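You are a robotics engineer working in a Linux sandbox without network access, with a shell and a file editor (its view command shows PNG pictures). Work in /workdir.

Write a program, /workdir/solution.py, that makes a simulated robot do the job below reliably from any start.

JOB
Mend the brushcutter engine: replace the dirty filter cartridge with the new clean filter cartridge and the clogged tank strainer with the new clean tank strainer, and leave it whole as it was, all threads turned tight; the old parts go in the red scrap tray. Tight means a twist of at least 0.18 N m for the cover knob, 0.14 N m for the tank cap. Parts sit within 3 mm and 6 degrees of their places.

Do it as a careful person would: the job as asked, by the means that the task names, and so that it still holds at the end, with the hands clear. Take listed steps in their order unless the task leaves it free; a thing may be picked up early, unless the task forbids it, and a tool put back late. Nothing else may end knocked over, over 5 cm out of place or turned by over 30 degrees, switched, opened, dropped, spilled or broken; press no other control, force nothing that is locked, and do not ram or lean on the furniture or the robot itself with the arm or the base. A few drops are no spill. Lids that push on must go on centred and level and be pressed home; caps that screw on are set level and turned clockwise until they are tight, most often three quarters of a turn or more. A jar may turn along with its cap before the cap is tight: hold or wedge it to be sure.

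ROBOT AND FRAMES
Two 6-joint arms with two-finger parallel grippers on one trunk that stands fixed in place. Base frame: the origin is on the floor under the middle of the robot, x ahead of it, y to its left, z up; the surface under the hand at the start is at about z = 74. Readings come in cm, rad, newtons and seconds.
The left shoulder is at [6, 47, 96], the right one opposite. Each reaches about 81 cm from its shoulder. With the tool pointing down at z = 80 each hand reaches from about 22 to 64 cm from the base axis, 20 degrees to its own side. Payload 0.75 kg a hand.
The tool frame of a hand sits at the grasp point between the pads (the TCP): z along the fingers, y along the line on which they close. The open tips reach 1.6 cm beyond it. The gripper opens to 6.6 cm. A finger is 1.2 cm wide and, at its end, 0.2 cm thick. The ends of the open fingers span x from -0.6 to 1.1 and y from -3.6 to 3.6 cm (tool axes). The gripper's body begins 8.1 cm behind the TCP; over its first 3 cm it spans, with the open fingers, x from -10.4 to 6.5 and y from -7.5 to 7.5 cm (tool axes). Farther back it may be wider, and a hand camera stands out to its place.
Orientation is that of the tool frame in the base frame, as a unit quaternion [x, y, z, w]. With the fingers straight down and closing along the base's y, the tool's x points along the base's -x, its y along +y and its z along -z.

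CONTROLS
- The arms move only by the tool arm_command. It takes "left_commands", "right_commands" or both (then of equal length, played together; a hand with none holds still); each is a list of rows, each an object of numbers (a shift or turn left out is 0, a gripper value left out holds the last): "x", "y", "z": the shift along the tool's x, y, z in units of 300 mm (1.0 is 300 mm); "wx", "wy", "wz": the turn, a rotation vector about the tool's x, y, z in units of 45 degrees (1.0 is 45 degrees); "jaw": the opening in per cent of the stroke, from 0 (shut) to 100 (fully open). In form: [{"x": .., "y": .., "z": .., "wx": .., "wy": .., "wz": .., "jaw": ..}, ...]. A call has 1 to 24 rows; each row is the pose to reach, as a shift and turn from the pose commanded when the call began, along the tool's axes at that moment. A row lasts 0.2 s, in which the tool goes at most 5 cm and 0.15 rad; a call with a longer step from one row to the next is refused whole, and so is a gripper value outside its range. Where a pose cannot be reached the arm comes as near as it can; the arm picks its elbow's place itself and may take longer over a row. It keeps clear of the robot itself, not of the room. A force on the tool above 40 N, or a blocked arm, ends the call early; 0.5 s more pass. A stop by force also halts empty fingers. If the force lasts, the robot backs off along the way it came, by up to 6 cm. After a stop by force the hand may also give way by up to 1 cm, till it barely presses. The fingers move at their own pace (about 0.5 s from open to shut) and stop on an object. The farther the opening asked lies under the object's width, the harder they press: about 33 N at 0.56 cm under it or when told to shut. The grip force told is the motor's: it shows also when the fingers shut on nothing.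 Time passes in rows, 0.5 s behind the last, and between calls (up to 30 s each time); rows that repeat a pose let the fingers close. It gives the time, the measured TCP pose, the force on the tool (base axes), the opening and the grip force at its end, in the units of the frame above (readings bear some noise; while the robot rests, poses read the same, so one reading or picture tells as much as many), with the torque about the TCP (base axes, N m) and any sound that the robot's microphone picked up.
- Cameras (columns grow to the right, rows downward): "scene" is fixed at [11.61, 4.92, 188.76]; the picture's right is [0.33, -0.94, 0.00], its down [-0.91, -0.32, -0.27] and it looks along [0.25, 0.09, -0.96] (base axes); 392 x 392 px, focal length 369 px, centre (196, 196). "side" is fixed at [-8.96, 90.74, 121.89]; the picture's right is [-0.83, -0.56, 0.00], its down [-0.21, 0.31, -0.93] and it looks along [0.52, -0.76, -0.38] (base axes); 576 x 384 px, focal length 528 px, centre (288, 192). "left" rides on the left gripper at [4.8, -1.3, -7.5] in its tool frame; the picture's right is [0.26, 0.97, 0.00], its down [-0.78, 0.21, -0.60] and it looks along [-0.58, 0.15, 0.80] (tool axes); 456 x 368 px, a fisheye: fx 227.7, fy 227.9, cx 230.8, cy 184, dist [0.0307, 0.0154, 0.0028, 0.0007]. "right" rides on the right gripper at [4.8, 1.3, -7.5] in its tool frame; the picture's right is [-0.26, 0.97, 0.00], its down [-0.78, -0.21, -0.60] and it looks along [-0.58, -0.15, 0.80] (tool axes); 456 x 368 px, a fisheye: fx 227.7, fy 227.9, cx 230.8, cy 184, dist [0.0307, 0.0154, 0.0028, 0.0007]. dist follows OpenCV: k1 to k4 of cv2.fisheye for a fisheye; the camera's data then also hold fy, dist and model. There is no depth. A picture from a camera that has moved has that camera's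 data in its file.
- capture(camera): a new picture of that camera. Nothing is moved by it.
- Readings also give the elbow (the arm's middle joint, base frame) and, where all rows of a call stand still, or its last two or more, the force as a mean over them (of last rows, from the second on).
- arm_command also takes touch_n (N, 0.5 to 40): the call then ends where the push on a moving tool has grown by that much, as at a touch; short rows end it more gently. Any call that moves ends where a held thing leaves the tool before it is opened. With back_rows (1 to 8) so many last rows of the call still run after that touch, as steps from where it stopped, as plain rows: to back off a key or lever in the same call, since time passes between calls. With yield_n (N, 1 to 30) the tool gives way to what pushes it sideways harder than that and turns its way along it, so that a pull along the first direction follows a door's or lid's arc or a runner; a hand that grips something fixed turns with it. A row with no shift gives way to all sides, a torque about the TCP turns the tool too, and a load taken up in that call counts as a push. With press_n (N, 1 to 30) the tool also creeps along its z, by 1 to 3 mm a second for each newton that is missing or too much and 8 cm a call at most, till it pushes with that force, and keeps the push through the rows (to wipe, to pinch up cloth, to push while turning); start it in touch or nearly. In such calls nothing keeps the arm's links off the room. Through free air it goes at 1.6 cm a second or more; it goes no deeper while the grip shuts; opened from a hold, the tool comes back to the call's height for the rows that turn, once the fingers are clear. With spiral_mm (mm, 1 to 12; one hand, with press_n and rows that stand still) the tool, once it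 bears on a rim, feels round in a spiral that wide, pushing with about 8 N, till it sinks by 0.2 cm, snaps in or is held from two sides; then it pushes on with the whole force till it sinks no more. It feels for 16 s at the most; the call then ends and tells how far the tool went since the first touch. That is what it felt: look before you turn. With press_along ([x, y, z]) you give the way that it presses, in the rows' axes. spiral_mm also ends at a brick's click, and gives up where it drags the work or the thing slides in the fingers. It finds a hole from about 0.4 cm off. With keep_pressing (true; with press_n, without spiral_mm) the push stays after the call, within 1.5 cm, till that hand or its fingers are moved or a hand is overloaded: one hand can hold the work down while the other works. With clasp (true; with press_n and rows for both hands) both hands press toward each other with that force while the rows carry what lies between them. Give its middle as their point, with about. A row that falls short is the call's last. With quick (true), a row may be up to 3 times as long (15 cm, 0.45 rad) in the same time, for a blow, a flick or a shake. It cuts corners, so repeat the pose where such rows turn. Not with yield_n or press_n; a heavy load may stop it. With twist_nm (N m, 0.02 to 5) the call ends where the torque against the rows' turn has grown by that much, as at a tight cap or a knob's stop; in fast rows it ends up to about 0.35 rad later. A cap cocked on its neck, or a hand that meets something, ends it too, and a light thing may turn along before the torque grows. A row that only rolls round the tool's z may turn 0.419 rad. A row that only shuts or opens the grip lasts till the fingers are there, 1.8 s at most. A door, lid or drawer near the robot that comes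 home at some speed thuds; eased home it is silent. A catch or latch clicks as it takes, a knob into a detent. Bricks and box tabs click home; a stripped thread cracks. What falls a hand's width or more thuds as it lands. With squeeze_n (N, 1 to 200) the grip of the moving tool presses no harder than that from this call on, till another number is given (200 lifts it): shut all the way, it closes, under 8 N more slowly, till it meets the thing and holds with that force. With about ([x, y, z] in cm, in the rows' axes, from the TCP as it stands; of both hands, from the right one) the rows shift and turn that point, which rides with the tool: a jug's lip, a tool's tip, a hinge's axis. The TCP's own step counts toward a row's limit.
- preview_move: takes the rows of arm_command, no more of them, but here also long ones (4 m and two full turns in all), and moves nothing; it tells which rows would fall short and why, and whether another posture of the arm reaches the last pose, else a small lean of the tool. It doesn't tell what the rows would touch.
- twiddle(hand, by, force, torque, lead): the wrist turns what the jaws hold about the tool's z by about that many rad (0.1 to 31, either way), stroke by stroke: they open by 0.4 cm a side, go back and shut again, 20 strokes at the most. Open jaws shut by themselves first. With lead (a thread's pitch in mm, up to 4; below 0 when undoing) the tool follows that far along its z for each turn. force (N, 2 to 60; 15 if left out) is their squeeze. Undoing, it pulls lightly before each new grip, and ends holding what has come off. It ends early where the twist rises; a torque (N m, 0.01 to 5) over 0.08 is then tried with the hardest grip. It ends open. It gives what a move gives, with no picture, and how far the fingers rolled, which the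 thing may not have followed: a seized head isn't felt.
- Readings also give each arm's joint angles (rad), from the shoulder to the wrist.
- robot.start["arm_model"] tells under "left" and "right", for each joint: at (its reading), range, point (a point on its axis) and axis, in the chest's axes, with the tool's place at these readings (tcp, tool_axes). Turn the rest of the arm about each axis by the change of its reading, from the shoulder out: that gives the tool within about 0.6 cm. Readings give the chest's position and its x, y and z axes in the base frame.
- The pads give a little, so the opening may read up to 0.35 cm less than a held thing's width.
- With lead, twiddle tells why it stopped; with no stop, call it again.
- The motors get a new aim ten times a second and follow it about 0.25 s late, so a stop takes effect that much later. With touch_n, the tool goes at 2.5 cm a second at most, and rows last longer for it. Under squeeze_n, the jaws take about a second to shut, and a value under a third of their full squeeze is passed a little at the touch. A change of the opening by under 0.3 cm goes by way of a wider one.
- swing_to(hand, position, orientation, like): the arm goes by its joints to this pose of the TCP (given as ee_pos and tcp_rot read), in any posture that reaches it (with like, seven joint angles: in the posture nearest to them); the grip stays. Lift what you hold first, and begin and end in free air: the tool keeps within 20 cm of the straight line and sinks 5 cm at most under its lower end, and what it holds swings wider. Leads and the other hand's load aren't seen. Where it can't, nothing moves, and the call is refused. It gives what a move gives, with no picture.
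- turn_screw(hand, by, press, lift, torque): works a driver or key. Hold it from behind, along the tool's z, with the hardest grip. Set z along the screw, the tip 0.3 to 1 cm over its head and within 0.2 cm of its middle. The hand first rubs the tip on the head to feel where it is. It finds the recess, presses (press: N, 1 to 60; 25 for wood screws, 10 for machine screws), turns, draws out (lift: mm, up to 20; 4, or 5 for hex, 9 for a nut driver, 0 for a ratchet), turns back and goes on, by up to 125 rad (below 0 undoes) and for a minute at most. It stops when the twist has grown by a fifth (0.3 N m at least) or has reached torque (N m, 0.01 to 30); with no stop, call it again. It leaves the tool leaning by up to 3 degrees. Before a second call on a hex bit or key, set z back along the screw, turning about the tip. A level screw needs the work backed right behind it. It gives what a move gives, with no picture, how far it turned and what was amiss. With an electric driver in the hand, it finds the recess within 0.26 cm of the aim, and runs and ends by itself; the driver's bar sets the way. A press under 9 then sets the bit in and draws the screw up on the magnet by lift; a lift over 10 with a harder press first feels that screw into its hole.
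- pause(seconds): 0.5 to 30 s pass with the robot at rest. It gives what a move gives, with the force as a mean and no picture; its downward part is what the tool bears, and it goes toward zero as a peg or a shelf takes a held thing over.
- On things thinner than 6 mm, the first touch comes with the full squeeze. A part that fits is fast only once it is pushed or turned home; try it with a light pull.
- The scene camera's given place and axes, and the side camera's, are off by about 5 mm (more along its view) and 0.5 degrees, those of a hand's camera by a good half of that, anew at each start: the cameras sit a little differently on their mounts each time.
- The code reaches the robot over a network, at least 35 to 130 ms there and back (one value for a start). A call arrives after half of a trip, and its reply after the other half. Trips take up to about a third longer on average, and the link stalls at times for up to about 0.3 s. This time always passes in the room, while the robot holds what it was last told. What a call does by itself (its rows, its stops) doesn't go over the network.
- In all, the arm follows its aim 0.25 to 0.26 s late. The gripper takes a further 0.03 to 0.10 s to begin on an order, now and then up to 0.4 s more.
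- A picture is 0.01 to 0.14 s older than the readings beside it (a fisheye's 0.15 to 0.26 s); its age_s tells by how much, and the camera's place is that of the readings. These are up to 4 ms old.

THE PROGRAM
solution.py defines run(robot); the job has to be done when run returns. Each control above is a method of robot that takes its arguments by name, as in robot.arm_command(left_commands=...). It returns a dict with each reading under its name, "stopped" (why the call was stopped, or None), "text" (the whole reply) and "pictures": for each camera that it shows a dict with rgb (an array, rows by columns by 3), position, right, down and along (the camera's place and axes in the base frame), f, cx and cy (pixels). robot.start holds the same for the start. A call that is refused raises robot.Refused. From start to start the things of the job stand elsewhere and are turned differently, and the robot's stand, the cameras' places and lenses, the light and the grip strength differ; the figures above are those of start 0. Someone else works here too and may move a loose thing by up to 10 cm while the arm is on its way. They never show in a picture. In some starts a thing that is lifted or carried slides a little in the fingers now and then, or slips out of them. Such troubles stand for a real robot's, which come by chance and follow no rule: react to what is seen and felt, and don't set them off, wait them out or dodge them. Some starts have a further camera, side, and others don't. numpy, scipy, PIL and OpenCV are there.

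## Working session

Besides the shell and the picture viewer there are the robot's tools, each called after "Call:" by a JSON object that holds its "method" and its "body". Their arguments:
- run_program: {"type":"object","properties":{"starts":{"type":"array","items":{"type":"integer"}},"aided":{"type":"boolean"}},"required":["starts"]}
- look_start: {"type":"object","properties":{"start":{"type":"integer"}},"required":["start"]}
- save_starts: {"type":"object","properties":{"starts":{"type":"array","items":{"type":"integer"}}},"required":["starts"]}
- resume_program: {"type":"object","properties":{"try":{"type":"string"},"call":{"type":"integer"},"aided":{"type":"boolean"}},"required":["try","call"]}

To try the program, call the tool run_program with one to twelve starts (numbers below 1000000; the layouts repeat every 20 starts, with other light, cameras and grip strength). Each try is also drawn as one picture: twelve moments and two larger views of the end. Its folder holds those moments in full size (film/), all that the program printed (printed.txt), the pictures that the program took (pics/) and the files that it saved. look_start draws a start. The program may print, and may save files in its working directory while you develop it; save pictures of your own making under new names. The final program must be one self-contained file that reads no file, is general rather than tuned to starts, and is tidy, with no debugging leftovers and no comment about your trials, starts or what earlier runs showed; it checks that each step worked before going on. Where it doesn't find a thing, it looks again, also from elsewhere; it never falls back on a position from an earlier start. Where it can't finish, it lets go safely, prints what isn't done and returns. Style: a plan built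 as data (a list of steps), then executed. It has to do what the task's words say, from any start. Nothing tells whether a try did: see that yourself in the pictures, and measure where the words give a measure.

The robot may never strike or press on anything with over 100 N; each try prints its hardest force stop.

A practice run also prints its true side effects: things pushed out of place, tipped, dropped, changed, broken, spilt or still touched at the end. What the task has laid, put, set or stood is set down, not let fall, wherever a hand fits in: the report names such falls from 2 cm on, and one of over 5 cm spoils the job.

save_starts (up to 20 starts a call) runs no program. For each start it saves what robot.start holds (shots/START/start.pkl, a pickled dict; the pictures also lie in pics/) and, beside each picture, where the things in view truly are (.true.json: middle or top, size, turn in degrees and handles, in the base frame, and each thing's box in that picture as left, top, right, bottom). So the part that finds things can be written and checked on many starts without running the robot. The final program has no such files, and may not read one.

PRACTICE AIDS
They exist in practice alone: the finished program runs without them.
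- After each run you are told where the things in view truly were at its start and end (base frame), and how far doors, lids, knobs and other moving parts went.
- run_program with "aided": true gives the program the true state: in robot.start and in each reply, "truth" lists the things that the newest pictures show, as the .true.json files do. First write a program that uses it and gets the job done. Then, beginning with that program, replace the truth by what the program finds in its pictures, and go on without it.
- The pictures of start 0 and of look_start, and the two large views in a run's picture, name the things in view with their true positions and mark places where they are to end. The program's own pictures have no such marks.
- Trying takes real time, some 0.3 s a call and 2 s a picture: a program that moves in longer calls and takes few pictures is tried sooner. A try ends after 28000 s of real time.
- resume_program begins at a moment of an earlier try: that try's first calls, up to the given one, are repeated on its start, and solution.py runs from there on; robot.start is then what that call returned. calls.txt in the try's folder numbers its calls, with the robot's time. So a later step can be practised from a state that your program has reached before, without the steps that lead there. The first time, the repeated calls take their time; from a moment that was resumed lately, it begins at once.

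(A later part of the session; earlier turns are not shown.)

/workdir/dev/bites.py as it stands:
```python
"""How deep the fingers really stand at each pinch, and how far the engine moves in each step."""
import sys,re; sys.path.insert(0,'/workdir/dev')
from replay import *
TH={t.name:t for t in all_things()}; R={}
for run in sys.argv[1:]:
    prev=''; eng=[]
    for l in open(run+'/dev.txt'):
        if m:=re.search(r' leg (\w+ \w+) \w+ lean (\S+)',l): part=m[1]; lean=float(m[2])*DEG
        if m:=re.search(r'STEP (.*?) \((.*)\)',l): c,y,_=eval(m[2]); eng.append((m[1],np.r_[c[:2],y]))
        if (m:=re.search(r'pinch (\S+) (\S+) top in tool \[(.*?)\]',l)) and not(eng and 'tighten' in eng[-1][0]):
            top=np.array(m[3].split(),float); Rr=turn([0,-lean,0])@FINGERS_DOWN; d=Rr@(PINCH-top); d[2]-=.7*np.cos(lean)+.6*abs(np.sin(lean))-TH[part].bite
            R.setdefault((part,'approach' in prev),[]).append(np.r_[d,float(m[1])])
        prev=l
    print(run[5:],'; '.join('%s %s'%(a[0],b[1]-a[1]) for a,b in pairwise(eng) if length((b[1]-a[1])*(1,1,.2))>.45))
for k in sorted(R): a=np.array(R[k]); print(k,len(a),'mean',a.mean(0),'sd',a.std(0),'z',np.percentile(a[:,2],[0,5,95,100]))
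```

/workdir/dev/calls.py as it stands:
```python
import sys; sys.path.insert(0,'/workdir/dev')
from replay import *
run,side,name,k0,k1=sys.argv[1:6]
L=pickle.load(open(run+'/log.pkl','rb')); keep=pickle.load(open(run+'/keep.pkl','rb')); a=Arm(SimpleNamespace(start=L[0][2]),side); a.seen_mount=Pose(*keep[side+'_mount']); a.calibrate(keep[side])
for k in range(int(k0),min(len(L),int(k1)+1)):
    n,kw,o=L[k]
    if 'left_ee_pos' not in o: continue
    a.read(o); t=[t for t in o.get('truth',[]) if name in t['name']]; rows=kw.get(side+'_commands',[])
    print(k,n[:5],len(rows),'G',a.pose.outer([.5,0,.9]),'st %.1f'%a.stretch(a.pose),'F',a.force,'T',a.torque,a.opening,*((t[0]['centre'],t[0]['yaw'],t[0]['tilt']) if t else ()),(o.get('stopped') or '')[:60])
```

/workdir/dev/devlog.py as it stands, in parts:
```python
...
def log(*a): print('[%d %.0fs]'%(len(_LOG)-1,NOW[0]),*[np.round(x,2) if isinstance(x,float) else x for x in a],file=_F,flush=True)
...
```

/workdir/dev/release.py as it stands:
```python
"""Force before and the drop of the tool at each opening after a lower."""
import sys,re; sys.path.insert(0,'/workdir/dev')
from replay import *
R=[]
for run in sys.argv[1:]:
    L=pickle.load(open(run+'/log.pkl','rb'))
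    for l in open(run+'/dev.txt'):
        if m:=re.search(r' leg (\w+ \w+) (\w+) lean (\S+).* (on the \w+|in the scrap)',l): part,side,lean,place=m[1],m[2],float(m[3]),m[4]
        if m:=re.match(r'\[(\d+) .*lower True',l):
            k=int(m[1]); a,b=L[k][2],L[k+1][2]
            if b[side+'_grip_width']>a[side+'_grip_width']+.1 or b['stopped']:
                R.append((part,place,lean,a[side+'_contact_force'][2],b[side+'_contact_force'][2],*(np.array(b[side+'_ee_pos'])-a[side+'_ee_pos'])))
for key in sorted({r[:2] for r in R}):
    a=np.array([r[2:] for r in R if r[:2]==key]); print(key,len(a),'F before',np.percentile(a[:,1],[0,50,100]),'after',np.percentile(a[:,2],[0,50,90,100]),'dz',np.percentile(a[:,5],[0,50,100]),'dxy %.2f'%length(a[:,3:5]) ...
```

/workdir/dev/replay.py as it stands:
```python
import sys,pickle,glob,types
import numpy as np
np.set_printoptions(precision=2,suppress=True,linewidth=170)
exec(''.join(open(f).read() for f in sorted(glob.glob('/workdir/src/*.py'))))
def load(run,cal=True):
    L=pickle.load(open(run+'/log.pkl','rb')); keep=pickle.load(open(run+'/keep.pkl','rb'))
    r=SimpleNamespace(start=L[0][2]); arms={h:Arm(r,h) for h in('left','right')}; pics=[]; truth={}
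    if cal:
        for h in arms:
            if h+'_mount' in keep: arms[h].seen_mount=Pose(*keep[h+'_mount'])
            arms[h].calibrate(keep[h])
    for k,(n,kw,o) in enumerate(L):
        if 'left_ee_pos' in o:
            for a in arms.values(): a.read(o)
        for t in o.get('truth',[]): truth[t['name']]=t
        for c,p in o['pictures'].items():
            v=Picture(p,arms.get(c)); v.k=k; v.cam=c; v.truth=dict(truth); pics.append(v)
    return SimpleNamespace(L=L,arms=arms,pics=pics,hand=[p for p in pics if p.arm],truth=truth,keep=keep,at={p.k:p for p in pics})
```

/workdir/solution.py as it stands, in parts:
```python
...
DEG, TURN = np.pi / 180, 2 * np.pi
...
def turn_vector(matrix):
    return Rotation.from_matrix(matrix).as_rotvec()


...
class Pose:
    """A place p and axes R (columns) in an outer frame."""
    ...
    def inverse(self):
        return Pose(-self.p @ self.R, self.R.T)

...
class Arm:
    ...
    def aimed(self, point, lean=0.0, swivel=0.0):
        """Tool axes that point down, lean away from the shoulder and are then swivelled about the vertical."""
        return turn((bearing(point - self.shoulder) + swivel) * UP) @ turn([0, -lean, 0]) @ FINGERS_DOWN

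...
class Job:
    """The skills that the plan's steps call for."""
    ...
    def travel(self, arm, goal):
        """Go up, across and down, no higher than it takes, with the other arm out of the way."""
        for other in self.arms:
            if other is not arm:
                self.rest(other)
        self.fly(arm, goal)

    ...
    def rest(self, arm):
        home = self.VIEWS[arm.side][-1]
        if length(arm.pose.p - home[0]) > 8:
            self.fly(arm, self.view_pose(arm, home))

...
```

```bash
cd /workdir; cat tmp/src_013/*.py > solution.py; grep -n "STEP fit cover knob" -A60 runs/021_start200/dev.txt | grep -v "  at " | cut -c1-420 | head -30; grep "leg cover knob" runs/021_start200/dev.txt; echo; grep -n "STEP fit tank cap" -A70 runs/021_start201/dev.txt | grep -v "  at [^t]" | cut -c1-220 | head -40;  grep "leg tank cap" runs/021_start201/dev.txt
```

```text
106:[388 698s] STEP fit cover knob ([37.0, 7.3, 83.1], -87.0, 0)
107-[388 698s]  leg cover knob right lean 0 sw -10+-0 -> -0+-140 on the engine [36.88 -2.48 91.4 ]
108-[394 706s]    xx locate Failed the cover knob isn't where it was expected
109-[394 706s] RECOVER
120-[485 814s]  leg cover knob right lean 0 sw 0+-0 -> -0+-140 on the engine [36.91 -2.48 91.4 ]
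121-[489 850s]   saw cover knob [ 22.35 -20.81  75.9 ] err [-0.55 -0.01  0.1 ] score 0.7 tilt 0
122-[498 858s]    xx approach Failed the right hand doesn't get to its place
123-[498 858s] RECOVER
134-[570 944s]  leg cover knob right lean 0 sw 0+-0 -> -0+-140 on the engine [36.93 -2.52 91.4 ]
135-[575 981s]   saw cover knob [ 22.34 -20.8   75.88] err [-0.56  0.    0.08] score 0.69 tilt 0
136-[584 990s]    xx approach Failed the right hand doesn't get to its place
137-[584 990s] RECOVER
148-[660 1086s]  leg cover knob right lean 0 sw 0+-0 -> -0+-140 on the engine [36.9  -2.47 91.4 ]
149-[664 1121s]   saw cover knob [ 22.38 -20.78  75.84] err [-0.52  0.02  0.04] score 0.69 tilt 0
150-[673 1130s]    xx approach Failed the right hand doesn't get to its place
151-[673 1130s] RECOVER
162-[748 1218s]  leg cover knob right lean 0 sw 0+-0 -> -0+-140 on the engine [36.89 -2.46 91.4 ]
163-[753 1254s]   saw cover knob [ 22.35 -20.79  75.88] err [-0.55  0.01  0.08] score 0.67 tilt 0
164-[762 1264s]    xx approach Failed the right hand doesn't get to its place
165-[762 1264s] RECOVER
[65 80s]  leg cover knob right lean 10 sw 0+-90 -> 0+-0 on the bench [ 27.  -19.   75.8]
[388 698s]  leg cover knob right lean 0 sw -10+-0 -> -0+-140 on the engine [36.88 -2.48 91.4 ]
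[485 814s]  leg cover knob right lean 0 sw 0+-0 -> -0+-140 on the engine [36.91 -2.48 91.4 ]
[570 944s]  leg cover knob right lean 0 sw 0+-0 -> -0+-140 on the engine [36.93 -2.52 91.4 ]
[660 1086s]  leg cover knob right lean 0 sw 0+-0 -> -0+-140 on the engine [36.9  -2.47 91.4 ]
[748 1218s]  leg cover knob right lean 0 sw 0+-0 -> -0+-140 on the engine [36.89 -2.46 91.4 ]
[829 1347s]  leg cover knob right lean 0 sw 0+-0 -> -0+-140 on the engine [36.91 -2.49 91.4 ]
[917 1486s]  leg cover knob right lean 0 sw 0+-0 -> -0+-140 on the engine [36.9  -2.48 91.4 ]
[1005 1616s]  leg cover knob right lean 0 sw 0+-0 -> -0+-140 on the engine [36.9 -2.5 91.4]

234:[793 1505s] STEP fit tank cap ([43.6, 7.2, 83.1], -103.0, 0)
235-[793 1505s]  leg tank cap left lean 0 sw 0+-0 -> -0+-140 on the engine [44.74 18.02 85.6 ]
236-[799 1514s]    xx locate Failed the tank cap isn't where it was expected
237-[799 1514s] RECOVER
243-[883 1618s]   at tank cap on the bench [38.01 60.06 77.15] err [0.11 0.16 0.15]
246-[883 1618s]   at tank neck on the engine [44.74 18.   83.7 ] err [ 0.3   0.27 -0.2 ]
248-[883 1618s]  leg tank cap left lean 0 sw 0+-0 -> -0+-140 on the engine [44.74 18.   85.6 ]
249-[886 1652s]   saw tank cap [37.96 60.06 77.08] err [0.06 0.16 0.08] score 0.78 tilt 0
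250-[889 1656s]   approach [38.43 60.25 76.88] off [-0.06  0.04 -0.12] deg [-0.1 -0.  -0. ] F [-0.7 -1.   0.8]
251-[890 1658s]   pinch 4.95 0 top in tool [ 0.46 -0.08 -0.33] F [-0.2 -0.4  1.7]
252-[891 1659s]   lift True [38.29 60.23 77.8 ] F [-0.4  0.7 -4.1]
253-[897 1665s]   hold [ 0.47  0.02 -0.39] lean 0.3 err [0.09 0.11 0.07] tilt 0.4 0 
254-[902 1675s]   hold [ 0.47  0.02 -0.39] lean 0.2 err [0.07 0.15 0.02] tilt 0.2 0 
255-[902 1675s]   saw clean strainer [44.76 18.03 85.05] err [0.16 0.23 0.05] score 0.86 tilt 0
256-[908 1682s]   hold [ 0.47  0.02 -0.37] lean 0.2 err [0.08 0.21 0.03] tilt 0.6 0 
257-[911 1686s]   approach [45.13 17.73 88.23] off [-0.04  0.01 -0.06] deg [-0. -0. -0.] F [-0.2  0.3  0.5]
258-[917 1691s]   lower True [-0.02 -0.01  1.96] F2 [0.13 0.02 0.36] F7
259-[925 1699s]    xx locate Failed the tank cap isn't where it was expected
260-[925 1699s] RECOVER
266-[1007 1802s]   at tank cap on the engine [43.33 18.34 86.27] err [-0.17  0.34 -2.03]
269-[1007 1802s]   at tank neck on the engine [43.33 18.34 83.7 ] err [-1.12  0.61 -0.2 ]
271-[1007 1802s]  leg tank cap left lean 0 sw -0+-140 -> -0+-140 on the engine [43.33 18.34 85.6 ]
272-[1012 1839s]    xx locate Failed the tank cap isn't where it was expected
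273-[1012 1839s] RECOVER
279-[1099 1952s]   at tank cap on the engine [43.32 18.55 87.11] err [-0.18  0.55 -1.19]
282-[1099 1952s]   at tank neck on the engine [43.32 18.55 83.7 ] err [-1.12  0.82 -0.2 ]
284-[1099 1952s]  leg tank cap left lean 0 sw -0+-140 -> -0+-140 on the engine [43.32 18.55 85.6 ]
285-[1103 1988s]    xx locate Failed the tank cap isn't where it was expected
286-[1103 1988s] RECOVER
292-[1182 2084s]   at tank cap on the engine [42.17 18.56 87.88] err [-1.33  0.56 -0.42]
295-[1182 2084s]   at tank neck on the engine [42.17 18.56 83.7 ] err [-2.27  0.83 -0.2 ]
297-[1182 2084s]  leg tank cap left lean 0 sw -0+-140 -> -0+-140 on the engine [42.17 18.56 85.6 ]
298-[1187 2121s]    xx locate Failed the tank cap isn't where it was expected
299-[1187 2121s] RECOVER
[606 1222s]  leg tank cap left lean 0 sw -0+-140 -> 0+-0 on the bench [41. 51. 77.]
[793 1505s]  leg tank cap left lean 0 sw 0+-0 -> -0+-140 on the engine [44.74 18.02 85.6 ]
[883 1618s]  leg tank cap left lean 0 sw 0+-0 -> -0+-140 on the engine [44.74 18.   85.6 ]
[1007 1802s]  leg tank cap left lean 0 sw -0+-140 -> -0+-140 on the engine [43.33 18.34 85.6 ]
[1099 1952s]  leg tank cap left lean 0 sw -0+-140 -> -0+-140 on the engine [43.32 18.55 85.6 ]
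[1182 2084s]  leg tank cap left lean 0 sw -0+-140 -> -0+-140 on the engine [42.17 18.56 85.6 ]
[1267 2224s]  leg tank cap left lean 0 sw -0+-140 -> -0+-140 on the engine [43.21 18.32 85.6 ]
[1353 2366s]  leg tank cap left lean 0 sw -0+-140 -> -0+-140 on the engine [43.19 18.38 85.6 ]
[1437 2499s]  leg tank cap left lean 0 sw -0+-140 -> -0+-140 on the engine [43.58 18.32 85.6 ]
```

```bash
cd /workdir && grep -n "STEP fit clean cartridge" -A70 runs/021_start208/dev.txt | grep -v "  at [^t]" | cut -c1-420 | head -60; python dev/release.py runs/021_*;  python dev/bites.py runs/021_* | head -12
```

```text
116:[392 751s] STEP fit clean cartridge ([46.1, 11.6, 83.1], -63.0, 0)
117-[392 751s]  leg clean cartridge left lean 15 sw -10+-0 -> 70+-0 on the bench [35.  -1.  77.4]
118-[396 761s]   saw clean cartridge [42.89 34.73 77.77] err [ 0.09 -0.17 -0.03] score 0.93 tilt 0
119-[402 769s]   approach [43.11 34.62 77.7 ] off [0.02 0.1  0.07] deg [0.1 0.1 0.3] F [-0.7 -0.1  2.3]
120-[403 770s]   pinch 5.2 0 top in tool [ 0.37 -0.08 -0.09] F [-1.2  0.5  3.3]
121-[404 771s]   lift True [43.08 34.65 78.83] F [ 4.  -0.6 -2.9]
122-[410 777s]   hold [ 0.36  0.04 -0.1 ] lean 15.1 err [ 0.12 -0.12 -0.08] tilt 0.3 0 
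123-[414 788s]   hold [ 0.35  0.03 -0.08] lean 15.2 err [-0.16  0.22 -0.72] tilt 11.9 12 
124-[419 795s]   hold [ 0.36  0.03 -0.1 ] lean 15.2 err [-0.01 -0.11  0.08] tilt 0.5 0 
125-[422 803s]   approach [35.37 -0.96 78.  ] off [ 0.03 -0.1   0.11] deg [-0.3 -0.2 -0.2] F [-1.2  1.4  0.8]
126-[426 806s]   lower True [ 0.   -0.03  0.32] F1 [ 0.23 -0.03  0.1 ] F9
127-[434 816s]   saw clean cartridge [35.05 -1.14 77.47] err [ 0.05 -0.04  0.07] score 0.94 tilt 0
128-[434 816s]  leg clean cartridge right lean 35 sw -20+-0 -> 10+-0 on the engine [50.56  2.42 87.5 ]
129-[438 826s]   saw clean cartridge [34.82 -1.4  77.48] err [-0.18 -0.3   0.08] score 0.91 tilt 0
130-[441 830s]   approach [34.74 -1.47 77.52] off [0.09 0.   0.11] deg [ 0.2 -0.4 -0.1] F [-1.7 -2.7  2. ]
131-[442 831s]   pinch 5.25 0 top in tool [ 0.11 -0.05  0.13] F [-1.8 -2.7  2.2]
132-[443 833s]   lift True [34.79 -1.38 78.5 ] F [ 1.5  4.  -4.4]
133-[449 838s]   hold [ 0.12 -0.01  0.12] lean 35.3 err [-0.2  -0.32  0.06] tilt 0.6 1 
134-[452 844s]   hold [ 0.12 -0.02  0.12] lean 35.2 err [-0.06 -0.31  0.04] tilt 0.4 1 
135-[452 844s]   saw air box [51.13  2.48 83.81] err [ 0.49 -0.21 -0.09] score 0.5 tilt 0
136-[455 849s]   hold [ 0.12 -0.02  0.13] lean 35.2 err [-0.03 -0.25  0.07] tilt 0.2 0 
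137-[464 881s]   approach [51.12  2.51 89.17] off [0.07 0.2  0.38] deg [ 0.6 -0.1  0. ] F [-5.5 -5.2  0.6]
138-[475 908s]   lower False [-0.24 -0.15  1.09] F0 [-0.04 -0.19  0.97] F6 RUB[ 0.11 -0.06  0.96] F4 [ 0.13 -0.07  0.95] F6 RUB[ 0.08 -0.07  0.96] F3 [ 0.22 -0.09  0.94] F10 RUB[ 0.01 -0.06  0.93] F2 [ 0.19 -0.07  0.93] F10 RUB[ 0.08 -0.05  0.96] F2 [ 0.22 -0.06  0.89] F11
139-[476 913s] RECOVER
140-[480 916s]  leg clean cartridge right lean 35 sw 0+-0 -> 10+-0 on the engine [51.13  2.48 87.5 ]
141-[485 921s]   hold [ 0.08 -0.02  0.14] lean 37.7 err [-0.05 -0.19 -0.14] tilt 2.5 3 
142-[489 926s]   hold [ 0.08 -0.02  0.15] lean 37.7 err [-0.02 -0.2  -0.18] tilt 3.2 3 
143-[489 926s]   saw air box [51.15  2.45 83.84] err [ 0.51 -0.24 -0.06] score 0.5 tilt 0
144-[492 932s]   hold [ 0.08 -0.02  0.14] lean 37.7 err [ 0.01 -0.34  0.04] tilt 0.3 1 
145-[495 942s]   approach [51.12  2.43 89.16] off [ 0.09 -0.04  0.11] deg [ 0.1  0.2 -0.2] F [ 1.2  1.8 -0.1]
146-[505 964s]   lower True [ 0.05 -0.01  1.13] F-0 [0.13 0.02 0.95] F7 RUB[0.04 0.04 0.95] F2 [0.25 0.04 0.93] F13 RUB[-0.   -0.04  0.97] F1 [ 0.16 -0.05  0.95] F9 RUB[-0.06  0.13  0.67] F-0 [-0.08  0.18  0.31] F7
147-[513 974s]   saw clean cartridge [50.69  2.38 87.61] err [-0.01 -0.32  0.11] score 0.85 tilt 0
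148-[513 974s] RECOVER
149-[517 977s]  leg clean cartridge right lean 40 sw 0+-0 -> 0+-0 on the engine [50.69  2.38 87.5 ]
150-[521 982s]   saw clean cartridge [50.66  2.38 87.58] err [-0.04 -0.32  0.08] score 0.82 tilt 0
151-[524 989s]   approach [50.53  2.24 87.61] off [-0.03  0.01 -0.  ] deg [-0.1  0.3  0. ] F [-0.1 -0.6  0.6]
152-[525 990s]   pinch 5.27 0 top in tool [-0.09 -0.01  0.11] F [ 0.3 -0.1  4.7]
153-[526 992s]   lift True [50.52  2.34 88.31] F [ 1.5  1.8 -3. ]
154-[532 1001s]   hold [-0.16 -0.    0.14] lean 39.8 err [-0.05 -0.31  0.02] tilt 0.4 1 
155-[535 1005s]   hold [-0.16 -0.01  0.14] lean 39.8 err [-0.06 -0.26  0.05] tilt 0.7 1 
156-[535 1005s]   saw air box [50.86  2.46 84.03] err [ 0.22 -0.23  0.13] score 0.66 tilt 0
157-[541 1014s]   hold [-0.15 -0.    0.14] lean 39.9 err [-0.09 -0.27  0.08] tilt 0.1 0 
158-[544 1022s]   approach [50.74  2.3  89.01] off [-0.05 -0.03 -0.14] deg [0.2 0.1 0. ] F [-0.9 -1.2  0.8]
159-[559 1052s]   lower True [ 0.1  -0.05  1.27] F1 [ 0.34 -0.07  0.99] F7 RUB[ 0.18 -0.01  0.99] F2 [ 0.3  -0.02  0.9 ] F8 RUB[ 0.22 -0.06  0.92] F1 [ 0.35 -0.04  0.91] F6 RUB[ 0.14 -0.06  1.02] F-1 [ 0.36 -0.03  0.93] F6 RUB[ 0.08 -0.03  0.97] F-0 [0.03 0.07 0.24] F7
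160-[567 1062s]   saw clean cartridge [50.67  2.36 87.58] err [-0.03 -0.34  0.08] score 0.79 tilt 0
161-[567 1062s] STEP fit filter cover ([46.1, 11.6, 83.1], -63.0, 0)
162-[567 1062s]  leg filter cover right lean 40 sw -20+-0 -> 0+-0 on the engine [50.67  2.36 89.6 ]
163-[571 1068s]   saw filter cover [ 39.13 -28.81  80.21] err [-0.17 -0.31  0.11] score 0.86 tilt 0
164-[574 1072s]   approach [ 38.94 -28.84  80.94] off [ 0.08  0.04 -0.01] deg [ 0.3 -0.5 -0.2] F [0.7 0.5 1.7]
165-[575 1074s]   pinch 3.23 0 top in tool [ 0.34 -0.01  0.61] F [-0.2 -0.2  1.6]
166-[576 1075s]   lift True [ 38.86 -28.92  81.79] F [ 0.8  0.8 -5. ]
167-[579 1078s]   hold [ 0.36 -0.01  0.59] lean 40.9 err [-0.15 -0.36  0.06] tilt 1.4 1 
168-[583 1086s]   hold [ 0.36 -0.01  0.58] lean 40.8 err [-0.03 -0.21 -0.02] tilt 1.6 2 
169-[583 1086s]   saw clean cartridge [50.69  2.45 87.51] err [-0.01 -0.25  0.01] score 0.88 tilt 0
170-[589 1095s]   hold [ 0.36 -0.01  0.59] lean 40.6 err [-0.06 -0.2   0.12] tilt 0.3 1 
171-[592 1104s]   approach [50.6   2.37 94.28] off [ 0.05 -0.06 -0.05] deg [-0.3  0.2 -0. ] F [-2.1 -0.5  0.4]
172-[607 1120s]   lower True [-0.07 -0.05  3.41] F0 [0.02 0.03 1.69] F6 RUB[-0.06  0.03  1.32] F-1 [ 0.04 -0.03  0.1 ] F10
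173-[615 1130s]   saw filter cover [50.71  2.45 89.7 ] err [-0.09 -0.25  0.1 ] score 0.85 tilt 0
174-[615 1130s] STEP fit cover knob ([46.1, 11.6, 83.1], -63.0, 0)
175-[615 1130s]  leg cover knob left lean 35 sw -20+-0 -> 0+-40 on the engine [50.71  2.45 91.4 ]
021_start200 take off cover knob [-0.3 -0.3 -1. ]
021_start201 
021_start202 
021_start203 
021_start206 
021_start207 
021_start208 take off cover knob [-0.6 -0.2 -3. ]
021_start211 
021_start213 
021_start215 
021_start216 
021_start217 take off cover knob [-0.8 -0.1 -3. ]; tighten cover knob [-0.8  0.2 -3. ]
```

```bash
cd /workdir && python dev/calls.py runs/021_start201 left "tank cap" 909 927; python - <<'E'
import pickle
L=pickle.load(open('/workdir/runs/021_start201/log.pkl','rb'))
for k in (918,919,920): print(k,L[k][1], L[k][2]['text'][:300])
L=pickle.load(open('/workdir/runs/021_start200/log.pkl','rb'))
for k in (490,491,492): print(k, L[k][2]['text'][:900])
E
python dev/calls.py runs/021_start200 right "cover knob" 486 499; sed -i 's/a,b=L\[k\]\[2\],L\[k+1\]\[2\]/a,b=L[k+1][2],L[k+2][2]/' dev/release.py;  python dev/release.py runs/021_*
```

```text
909 arm_c 3 G [44.68 18.02 88.5 ] st 50.8 F [ 3.6 -3.3 -2.1] T [-0.07 -0.05  0.01] 4.95 [44.6, 17.8, 88.3] -142.0 0 
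910 arm_c 3 G [44.66 18.14 87.95] st 50.6 F [0.  0.1 1. ] T [0.02 0.04 0.01] 4.95 [44.6, 17.9, 87.7] -142.0 0 
911 arm_c 3 G [44.69 18.04 87.27] st 50.4 F [-0.2  0.3  0.5] T [ 0.01 -0.01  0.03] 4.95 [44.6, 17.8, 87.0] -142.0 0 
912 arm_c 1 G [44.71 18.03 87.09] st 50.4 F [ 0.  -0.2  1.8] T [0.1  0.07 0.01] 4.95 [44.6, 17.8, 86.9] -142.0 0 
913 arm_c 1 G [44.78 18.01 86.74] st 50.4 F [ 0.1 -0.3  1.1] T [0.1  0.07 0.02] 4.95 [44.7, 17.8, 86.5] -142.0 0 
914 arm_c 1 G [44.74 18.01 86.42] st 50.3 F [0.1 0.6 0.3] T [ 0.07  0.08 -0.02] 4.95 [44.7, 17.8, 86.2] -142.0 1 
915 arm_c 1 G [44.78 18.   86.03] st 50.2 F [1.4 0.  1.6] T [ 0.06  0.04 -0.02] 4.95 [44.7, 17.8, 85.8] -142.0 0 
916 arm_c 1 G [44.8  17.98 85.66] st 50.2 F [ 0.2 -0.1  1.2] T [0.07 0.05 0.03] 4.95 [44.7, 17.8, 85.4] -142.0 0 
917 arm_c 1 G [44.85 17.97 85.49] st 50.2 F [0.2 0.7 7.4] T [ 0.21  0.26 -0.01] 4.95 [44.8, 17.7, 85.3] -142.0 0 
918 arm_c 1 G [44.83 17.97 85.49] st 50.2 F [-1.5  1.4 -1.6] T [-0.04 -0.11  0.  ] 4.95 [44.8, 17.7, 85.3] -142.0 0 
919 arm_c 1 G [44.82 17.98 85.52] st 50.2 F [-1.9  2.3 -0.5] T [-0.07 -0.11 -0.02] 6.59 [43.5, 18.0, 85.1] -128.0 34 
920 arm_c 6 G [44.86 17.9  89.51] st 51.2 F [ 0.4  0.3 -2.8] T [-0.11 -0.11  0.  ] 6.59 [43.5, 18.0, 85.1] -128.0 34 
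921 pause 0 G [44.9  17.9  89.59] st 51.3 F [ 0.8 -0.2 -2.4] T [-0.08 -0.08  0.01] 6.59 [43.5, 18.0, 85.1] -128.0 34 
922 pause 0 G [44.91 17.89 89.64] st 51.3 F [ 1.2 -0.3 -2.2] T [-0.14 -0.05 -0.01] 6.59 [43.5, 18.0, 85.1] -128.0 34 
923 pause 0 G [44.92 17.88 89.68] st 51.3 F [-0.7  0.5 -2.2] T [-0.06 -0.09  0.  ] 6.59 [43.5, 18.0, 85.1] -128.0 34 
924 pause 0 G [44.95 17.86 89.73] st 51.3 F [ 0.9 -0.1 -1.4] T [-0.09 -0.08  0.03] 6.59 [43.5, 18.0, 85.1] -128.0 34 
926 arm_c 1 G [44.96 17.85 89.78] st 51.3 F [-0.6  0.9 -2.6] T [-0.07 -0.09 -0.01] 6.59 [43.5, 18.0, 85.1] -128.0 34 
927 arm_c 1 G [44.98 17.84 89.82] st 51.3 F [-0.9  0.4 -1.4] T [-0.09 -0.07  0.02] 6.59 [43.5, 18.0, 85.1] -128.0 34 
918 {'left_commands': [{'x': -0.014140153605112123, 'y': 0.0009843639514320066, 'z': -0.039365479565562585, 'wx': 7.834292396236249e-05, 'wy': -0.023795911731724673, 'wz': 0.003597008914658031}]} t: 1691.7
left_ee_pos: [45.18, 17.66, 86.34]
left_tcp_rot: [0.295, 0.955, 0.007, 0.0]
left_contact_force: [-1.5, 1.4, -1.6]
left_torque: [-0.04, -0.11, 0.0]
left_grip_width: 4.95
left_finger_force: 22.9
left_joint angles: [0.648, 0.579, 0.0, 1.386, -0.014, 1.185, 0.054]
left_elbow: [23.01, 34.19, 11
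919 {'left_commands': [{'x': 0.0, 'y': 0.0, 'z': 0.0, 'wx': 0.0, 'wy': 0.0, 'wz': 0.0, 'jaw': 100.0}], 'squeeze_n': 25} t: 1692.7
left_ee_pos: [45.17, 17.67, 86.37]
left_tcp_rot: [0.295, 0.956, 0.008, -0.001]
left_contact_force: [-1.9, 2.3, -0.5]
left_mean force: [-2.06, 1.49, -1.5]
left_torque: [-0.07, -0.11, -0.02]
left_grip_width: 6.59
left_finger_force: 0.0
left_joint angles: [0.648, 0.579, 0.0, 1.384, -0.014, 1.
920 {'left_commands': [{'x': -0.00823124516810078, 'y': 8.081688945556682e-05, 'z': -0.05638508985204235, 'wx': 0.0008534543585530302, 'wy': -0.019267432651142512, 'wz': -0.0005422591859876468}, {'x': -0.007797179206424569, 'y': 0.0005194997114967256, 'z': -0.08304842081685895, 'wx': 0.0007091189270107844, 'wy': -0.019201544762564412, 'wz': -0.0009253732076616348}, {'x': -0.0073608944106143305, 'y': 0.0009550074186504294, 'z': -0.10971176746053572, 'wx': 0.0005712602211568579, 'wy': -0.019138543779331718, 'wz': -0.0013168882498512942}, {'x': -0.0069222268221395215, 'y': 0.0013871336359699172, 'z': -0.1363751293403728, 'wx': 0.0004402986483179798, 'wy': -0.019078617303898978, 'wz': -0.0017167786969876126}, {'x': -0.006480987873431114, 'y': 0.0018156723127241037, 'z': -0.1630385055212012, 'wx': 0.00031665662888567597, 'wy': -0.019021953477102137, 'wz': -0.0021250290581326134}, {'x': -0.006480987873431114, 'y': 0.0018156723127241037, 'z': -0.1630385055212012, 'wx': 0.0003166566288856768, 'wy': -0.019021953477102137, 'wz': -0.002125029058132694}], 'quick': False} t: 1694.5
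left_ee_pos: [45.23, 17.59, 90.36]
left_tcp_rot: [0.294, 0.956, 0.008, -0.001]
left_contact_force: [0.4, 0.3, -2.8]
left_torque: [-0.11, -0.11, 0.0]
left_grip_width: 6.59
left_finger_force: 0.0
left_joint angles: [0.649, 0.534, 0.0, 1.321, -0.014, 1.293, 0.054]
left_elbow: [22.53, 34.6, 11
490 t: 850.8
left_ee_pos: [26.33, 50.51, 106.92]
left_tcp_rot: [-0.092, 0.996, -0.006, 0.011]
left_contact_force: [0.0, -0.3, -0.1]
left_torque: [0.0, 0.0, 0.02]
left_grip_width: 6.57
left_finger_force: 0.1
left_joint angles: [-0.185, -0.52, 0.0, 2.028, 0.014, 1.613, 0.0]
left_elbow: [-3.38, 45.26, 125.24]
right_ee_pos: [23.28, -20.03, 80.78]
right_tcp_rot: [-0.507, 0.862, -0.014, 0.018]
right_contact_force: [-0.4, -2.2, 1.8]
right_torque: [-0.09, 0.05, -0.04]
right_grip_width: 6.64
right_finger_force: 0.1
right_joint angles: [1.028, 0.229, 0.0, 2.224, -0.066, 0.674, 0.016]
right_elbow: [12.55, -36.23, 123.82]
right hand out of reach, approached as far as the arm can: row 1 (row 1: the arm would meet the robot's body; short by 0.6 cm and 0.0 rad)
right joints allow a turn about the tool's z of: [2.094, 0.0]
chest position: [-0.01, 0.01, 96.0]
chest axes: [[1.0, 0.0, 0.0], [0.0, 1.0, 0.0], [0
491 t: 851.8
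left_ee_pos: [26.33, 50.51, 106.92]
left_tcp_rot: [-0.092, 0.996, -0.006, 0.011]
left_contact_force: [-0.3, -0.1, -0.6]
left_torque: [-0.01, 0.0, 0.0]
left_grip_width: 6.57
left_finger_force: 0.0
left_joint angles: [-0.185, -0.52, 0.0, 2.028, 0.014, 1.613, 0.0]
left_elbow: [-3.38, 45.26, 125.24]
right_ee_pos: [23.28, -20.02, 80.75]
right_tcp_rot: [-0.507, 0.862, -0.014, 0.018]
right_contact_force: [-1.9, -2.6, 0.9]
right_torque: [-0.09, 0.11, -0.03]
right_grip_width: 6.64
right_finger_force: 0.1
right_joint angles: [1.028, 0.23, 0.0, 2.224, -0.066, 0.674, 0.016]
right_elbow: [12.55, -36.23, 123.82]
right hand out of reach, approached as far as the arm can: row 2 (row 2: the arm would meet the robot's body; short by 0.7 cm and 0.0 rad)
right joints allow a turn about the tool's z of: [2.094, 0.0]
chest position: [-0.01, 0.01, 96.0]
chest axes: [[1.0, 0.0, 0.0], [0.0, 1.0, 0.0], [
492 t: 852.7
left_ee_pos: [26.32, 50.51, 106.92]
left_tcp_rot: [-0.092, 0.996, -0.006, 0.011]
left_contact_force: [0.2, 0.3, 0.1]
left_torque: [-0.02, -0.01, 0.02]
left_grip_width: 6.57
left_finger_force: 0.0
left_joint angles: [-0.185, -0.52, 0.0, 2.028, 0.014, 1.613, 0.0]
left_elbow: [-3.38, 45.26, 125.24]
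right_ee_pos: [23.35, -19.97, 80.71]
right_tcp_rot: [-0.505, 0.863, -0.017, 0.02]
right_contact_force: [0.1, -1.8, 1.2]
right_torque: [-0.11, 0.09, -0.06]
right_grip_width: 6.64
right_finger_force: 0.1
right_joint angles: [1.03, 0.232, 0.0, 2.222, -0.077, 0.67, 0.03]
right_elbow: [12.3, -36.08, 123.77]
right hand out of reach, approached as far as the arm can: row 2 (row 2: the arm would meet the robot's body; short by 0.6 cm and 0.0 rad)
right joints allow a turn about the tool's z of: [2.793, 0.0]
chest position: [-0.01, 0.01, 96.0]
chest axes: [[1.0, 0.0, 0.0], [0.0, 1.0, 0.0], [0.0, 
486 arm_c 13 G [ 22.48 -20.81  80.3 ] st 32.0 F [-1.6 -2.8  0.6] T [-0.11  0.11 -0.05] 6.64 [22.9, -20.8, 74.9] -15.0 0 
487 pause 0 G [ 22.5  -20.78  80.27] st 32.0 F [-0.6 -2.7  1. ] T [-0.09  0.1  -0.02] 6.64 [22.9, -20.8, 74.9] -15.0 0 
488 pause 0 G [ 22.51 -20.76  80.27] st 32.0 F [-0.3 -2.7  0.8] T [-0.1   0.08 -0.03] 6.64 [22.9, -20.8, 74.9] -15.0 0 
490 arm_c 6 G [ 22.53 -20.74  80.28] st 32.1 F [-0.4 -2.2  1.8] T [-0.09  0.05 -0.04] 6.64 [22.9, -20.8, 74.9] -15.0 0 
491 arm_c 7 G [ 22.53 -20.73  80.26] st 32.1 F [-1.9 -2.6  0.9] T [-0.09  0.11 -0.03] 6.64 [22.9, -20.8, 74.9] -15.0 0 
492 arm_c 7 G [ 22.62 -20.69  80.21] st 32.1 F [ 0.1 -1.8  1.2] T [-0.11  0.09 -0.06] 6.64 [22.9, -20.8, 74.9] -15.0 0 
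493 arm_c 6 G [ 22.59 -20.78  80.21] st 32.1 F [ 0.1 -0.7  1.3] T [-0.11  0.05 -0.05] 6.64 [22.9, -20.8, 74.9] -15.0 0 
494 arm_c 7 G [ 22.57 -20.76  80.26] st 32.2 F [-0.4 -2.8 -0.4] T [0.02 0.   0.01] 6.64 [22.9, -20.8, 74.9] -15.0 0 
495 arm_c 7 G [ 22.6  -20.83  80.28] st 32.4 F [-1.4 -2.5  1. ] T [-0.09  0.09  0.02] 6.64 [22.9, -20.8, 74.9] -15.0 0 
496 arm_c 6 G [ 22.57 -20.86  80.4 ] st 32.5 F [-0.9 -1.4  0.7] T [-0.04  0.06 -0.05] 6.64 [22.9, -20.8, 74.9] -15.0 0 
497 arm_c 7 G [ 22.6  -20.84  80.49] st 32.7 F [-1.6 -3.1  1. ] T [ 0.07  0.03 -0.02] 6.64 [22.9, -20.8, 74.9] -15.0 0 
498 arm_c 8 G [ 22.61 -20.92  80.73] st 33.2 F [-1.5 -2.8  1.1] T [ 0.01 -0.01  0.03] 6.64 [22.9, -20.8, 74.9] -15.0 0 
499 arm_c 0 G [ 22.62 -20.92  80.73] st 33.2 F [-1.8 -2.6  0.4] T [ 0.02  0.02 -0.06] 6.64 [22.9, -20.8, 74.9] -15.0 0 
('clean cartridge', 'on the bench') 2 F before [-0.3 -0.2 -0.1] after [-0.8  -0.15  0.37  0.5 ] dz [0.02 0.07 0.11] dxy 0.13
('clean cartridge', 'on the engine') 13 F before [-1.5 -0.5  2.6] after [-1.4  -0.3   0.06  0.2 ] dz [-0.21  0.01  0.12] dxy 0.18
('clean strainer', 'on the engine') 11 F before [-1.3  1.   3.9] after [-1.6 -0.6  0.6  0.9] dz [0.   0.01 0.04] dxy 0.16
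('clogged strainer', 'in the scrap') 11 F before [-0.6  1.6  2.3] after [-1.3 -0.2  0.3  0.9] dz [0.   0.01 0.03] dxy 0.11
('clogged strainer', 'on the bench') 11 F before [-1.3  0.6  3.8] after [-1.2 -0.3  0.3  1.1] dz [-0.11  0.    0.09] dxy 0.12
('cover knob', 'on the bench') 12 F before [-1.2  1.2  3.2] after [-1.8  -0.4   0.18  0.4 ] dz [-0.06  0.01  0.07] dxy 0.26
('cover knob', 'on the engine') 29 F before [-6.3  1.6  6.8] after [-1.9  -0.1   0.92  1.4 ] dz [-0.61 -0.02  0.16] dxy 0.39
('dirty cartridge', 'in the scrap') 12 F before [-1.8  0.1  3.6] after [-1.8  -0.75  0.26  0.6 ] dz [-0.01  0.01  0.08] dxy 0.16
('filter cover', 'on the bench') 12 F before [-0.4  1.7  3.3] after [-1.3  -0.35  0.39  0.6 ] dz [-0.04  0.    0.04] dxy 0.14
('filter cover', 'on the engine') 12 F before [-1.8   1.75  3.6 ] after [-1.4 -0.2  0.4  0.7] dz [-0.01  0.01  0.15] dxy 0.17
('tank cap', 'on the bench') 11 F before [0.5 3.4 5.2] after [-2.2 -0.9  0.   0.7] dz [0.   0.01 0.02] dxy 0.08
('tank cap', 'on the engine') 11 F before [-6.9  1.3  4.3] after [-1.   0.   0.5  0.9] dz [-0.04  0.01  0.08] dxy 0.08
```

```bash
cd /workdir && cat > dev/body.py <<'E'

def main(robot):
    import re,pickle
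    job=Job(robot); rng=np.random.default_rng(0); out=[]
    for arm in job.arms: job.rest(arm)
    for arm in job.arms:
        s=np.sign(arm.shoulder[1])
        for y in (-8,2,12,22,32):
            home=np.array([36,s*y,99.]); job.travel(arm,Pose(home,arm.aimed(home)))
            for n in range(45):
                lean=rng.choice([-20,-10,0,0,10,20,30])*DEG; sw=rng.uniform(-140,140)*DEG; z=rng.uniform(75,92); yy=s*y+rng.uniform(-5,5)
                poses=[Pose(p,arm.aimed(p,lean,sw)) for p in (np.array([x,yy,z]) for x in np.arange(35,11.5,-1))]
                rows=[]
                for p in poses:
                    st=arm.command.inverse()*p; rows.append(dict(zip(("x","y","z","wx","wy","wz"),np.r_[st.p/30,turn_vector(st.R)/(np.pi/4)].tolist())))
                try: o=robot.r.preview_move(**{arm.side+'_commands':rows})
                except robot.Refused as e: print(e); continue
                out.append((arm.side,lean,sw,[(p.p,p.R) for p in poses],o['text']))
        job.rest(arm)
    pickle.dump(out,open('body.pkl','wb'))
E
cat src/*.py dev/devlog.py dev/body.py > solution.py
```

```text
(no output)
```

Call:
{"method": "run_program", "body": {"starts": [200], "aided": true}}

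```text
start 200: the program ran to its end; ended at 64 s after 466 calls; force stops 0; side effects: none; picture: runs/022_start200/film.png
truly, at the start (base frame, cm): brushcutter engine middle [37.3, 7.6, 83.1], turned -86.0 degrees; clean filter cartridge middle [50.4, 30.7, 75.7], turned -38.0 degrees; clean tank strainer middle [24.9, 42.4, 76.1], turned 33.0 degrees; filter cover middle [38.1, -2.3, 86.5], turned -86.0 degrees; cover knob middle [38.1, -2.3, 90.5], turned -86.0 degrees; tank cap middle [35.0, 18.0, 84.1], turned -86.0 degrees; engine scrap top [44.4, -21.7, 74.4], turned -117.0 degrees; service parts tray middle [37.5, 34.0, 74.6], turned -90.0 degrees; red scrap tray middle [44.4, -21.7, 75.5], turned -117.0 degrees; engine service leaflet middle [70.0, 34.3, 87.3], turned -84.0 degrees
truly, at the end (base frame, cm): brushcutter engine middle [37.3, 7.6, 83.1], turned -86.0 degrees; clean filter cartridge middle [50.4, 30.7, 75.7], turned -38.0 degrees; clean tank strainer middle [24.9, 42.4, 76.1], turned 33.0 degrees; filter cover middle [38.1, -2.3, 86.5], turned -86.0 degrees; cover knob middle [38.1, -2.3, 90.5], turned -86.0 degrees; tank cap middle [35.0, 18.0, 84.1], turned -86.0 degrees; engine scrap top [44.4, -21.7, 74.4], turned -117.0 degrees; service parts tray middle [37.5, 34.0, 74.6], turned -90.0 degrees; red scrap tray middle [44.4, -21.7, 75.5], turned -117.0 degrees
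```

View /workdir/runs/021_start200/film.png

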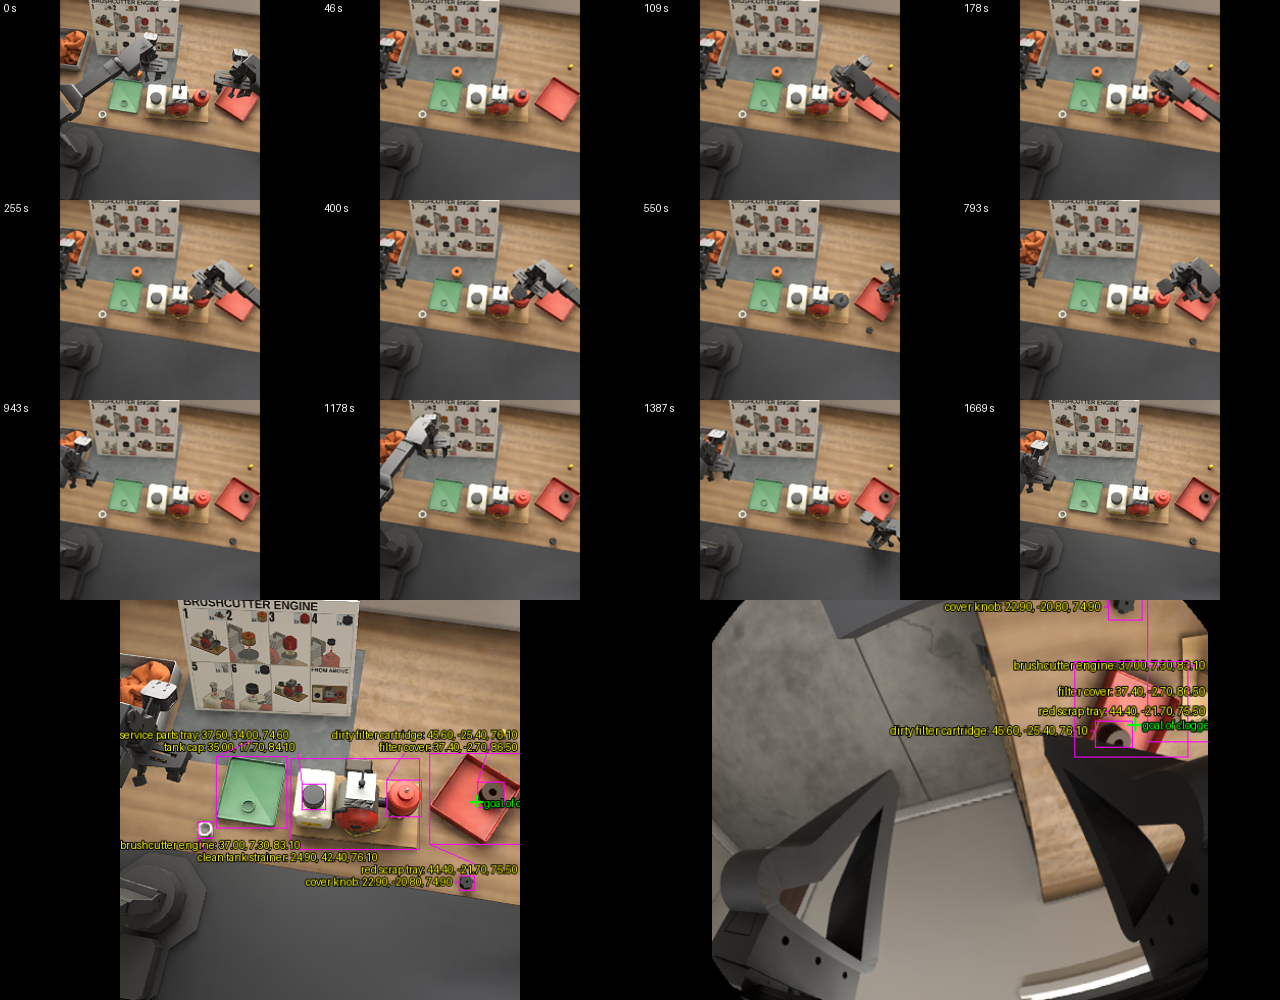

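```bash
cd /workdir && cat tmp/src_013/*.py > solution.py; cat > dev/body2.py <<'E'
import sys,re; sys.path.insert(0,'/workdir/dev')
from replay import *
D=pickle.load(open('runs/022_start200/body.pkl','rb')); print(len(D)); 
for d in D[:3]+D[100:102]: print(d[:3],d[3][0][0],d[4][:900]); print()
E
python dev/body2.py; cat runs/022_start200/printed.txt | head -3
```

```text
450
('left', np.float64(0.3490658503988659), -1.12503435146385) [ 35.   -12.83  75.7 ] left hand would fall short: row 1, 2, 3, 4, 5, 6, 7, 8, 9, 10, 11, 15, 16, 17, 18, 19, 20, 21, 22, 23, 24 (row 1: joint 2 at its end (1 is at the shoulder); short by 8.1 cm and 0.401 rad; no clear posture reaches the last pose from here)

('left', np.float64(0.17453292519943295), 1.5309271943153893) [35.   -6.93 90.52] left hand would fall short: row 1, 2, 3, 4, 5 (row 1: the arm is stretched; short by 3.9 cm and 0.698 rad; another posture of the arm reaches the last pose)

('left', np.float64(0.5235987755982988), 0.2131919264232952) [35.   -4.84 90.9 ] every row is in reach

('left', np.float64(0.3490658503988659), -1.7006102041327793) [35.   13.96 85.03] left hand would fall short: row 19, 20, 21, 22, 23, 24 (row 19: the arm would meet the robot's body; short by 1.2 cm and 0.035 rad; no clear posture reaches the last pose from here; it does with the tool turned by [0.017, -0.262, 0.0] rad about the base axes)

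('left', np.float64(0.5235987755982988), -1.7761839503818126) [35.   14.16 80.31] left hand would fall short: row 17, 18, 19, 20, 21, 22, 23, 24 (row 17: the arm would meet the robot's body; short by 0.6 cm and 0.017 rad; no clear posture reaches the last pose from here)
```

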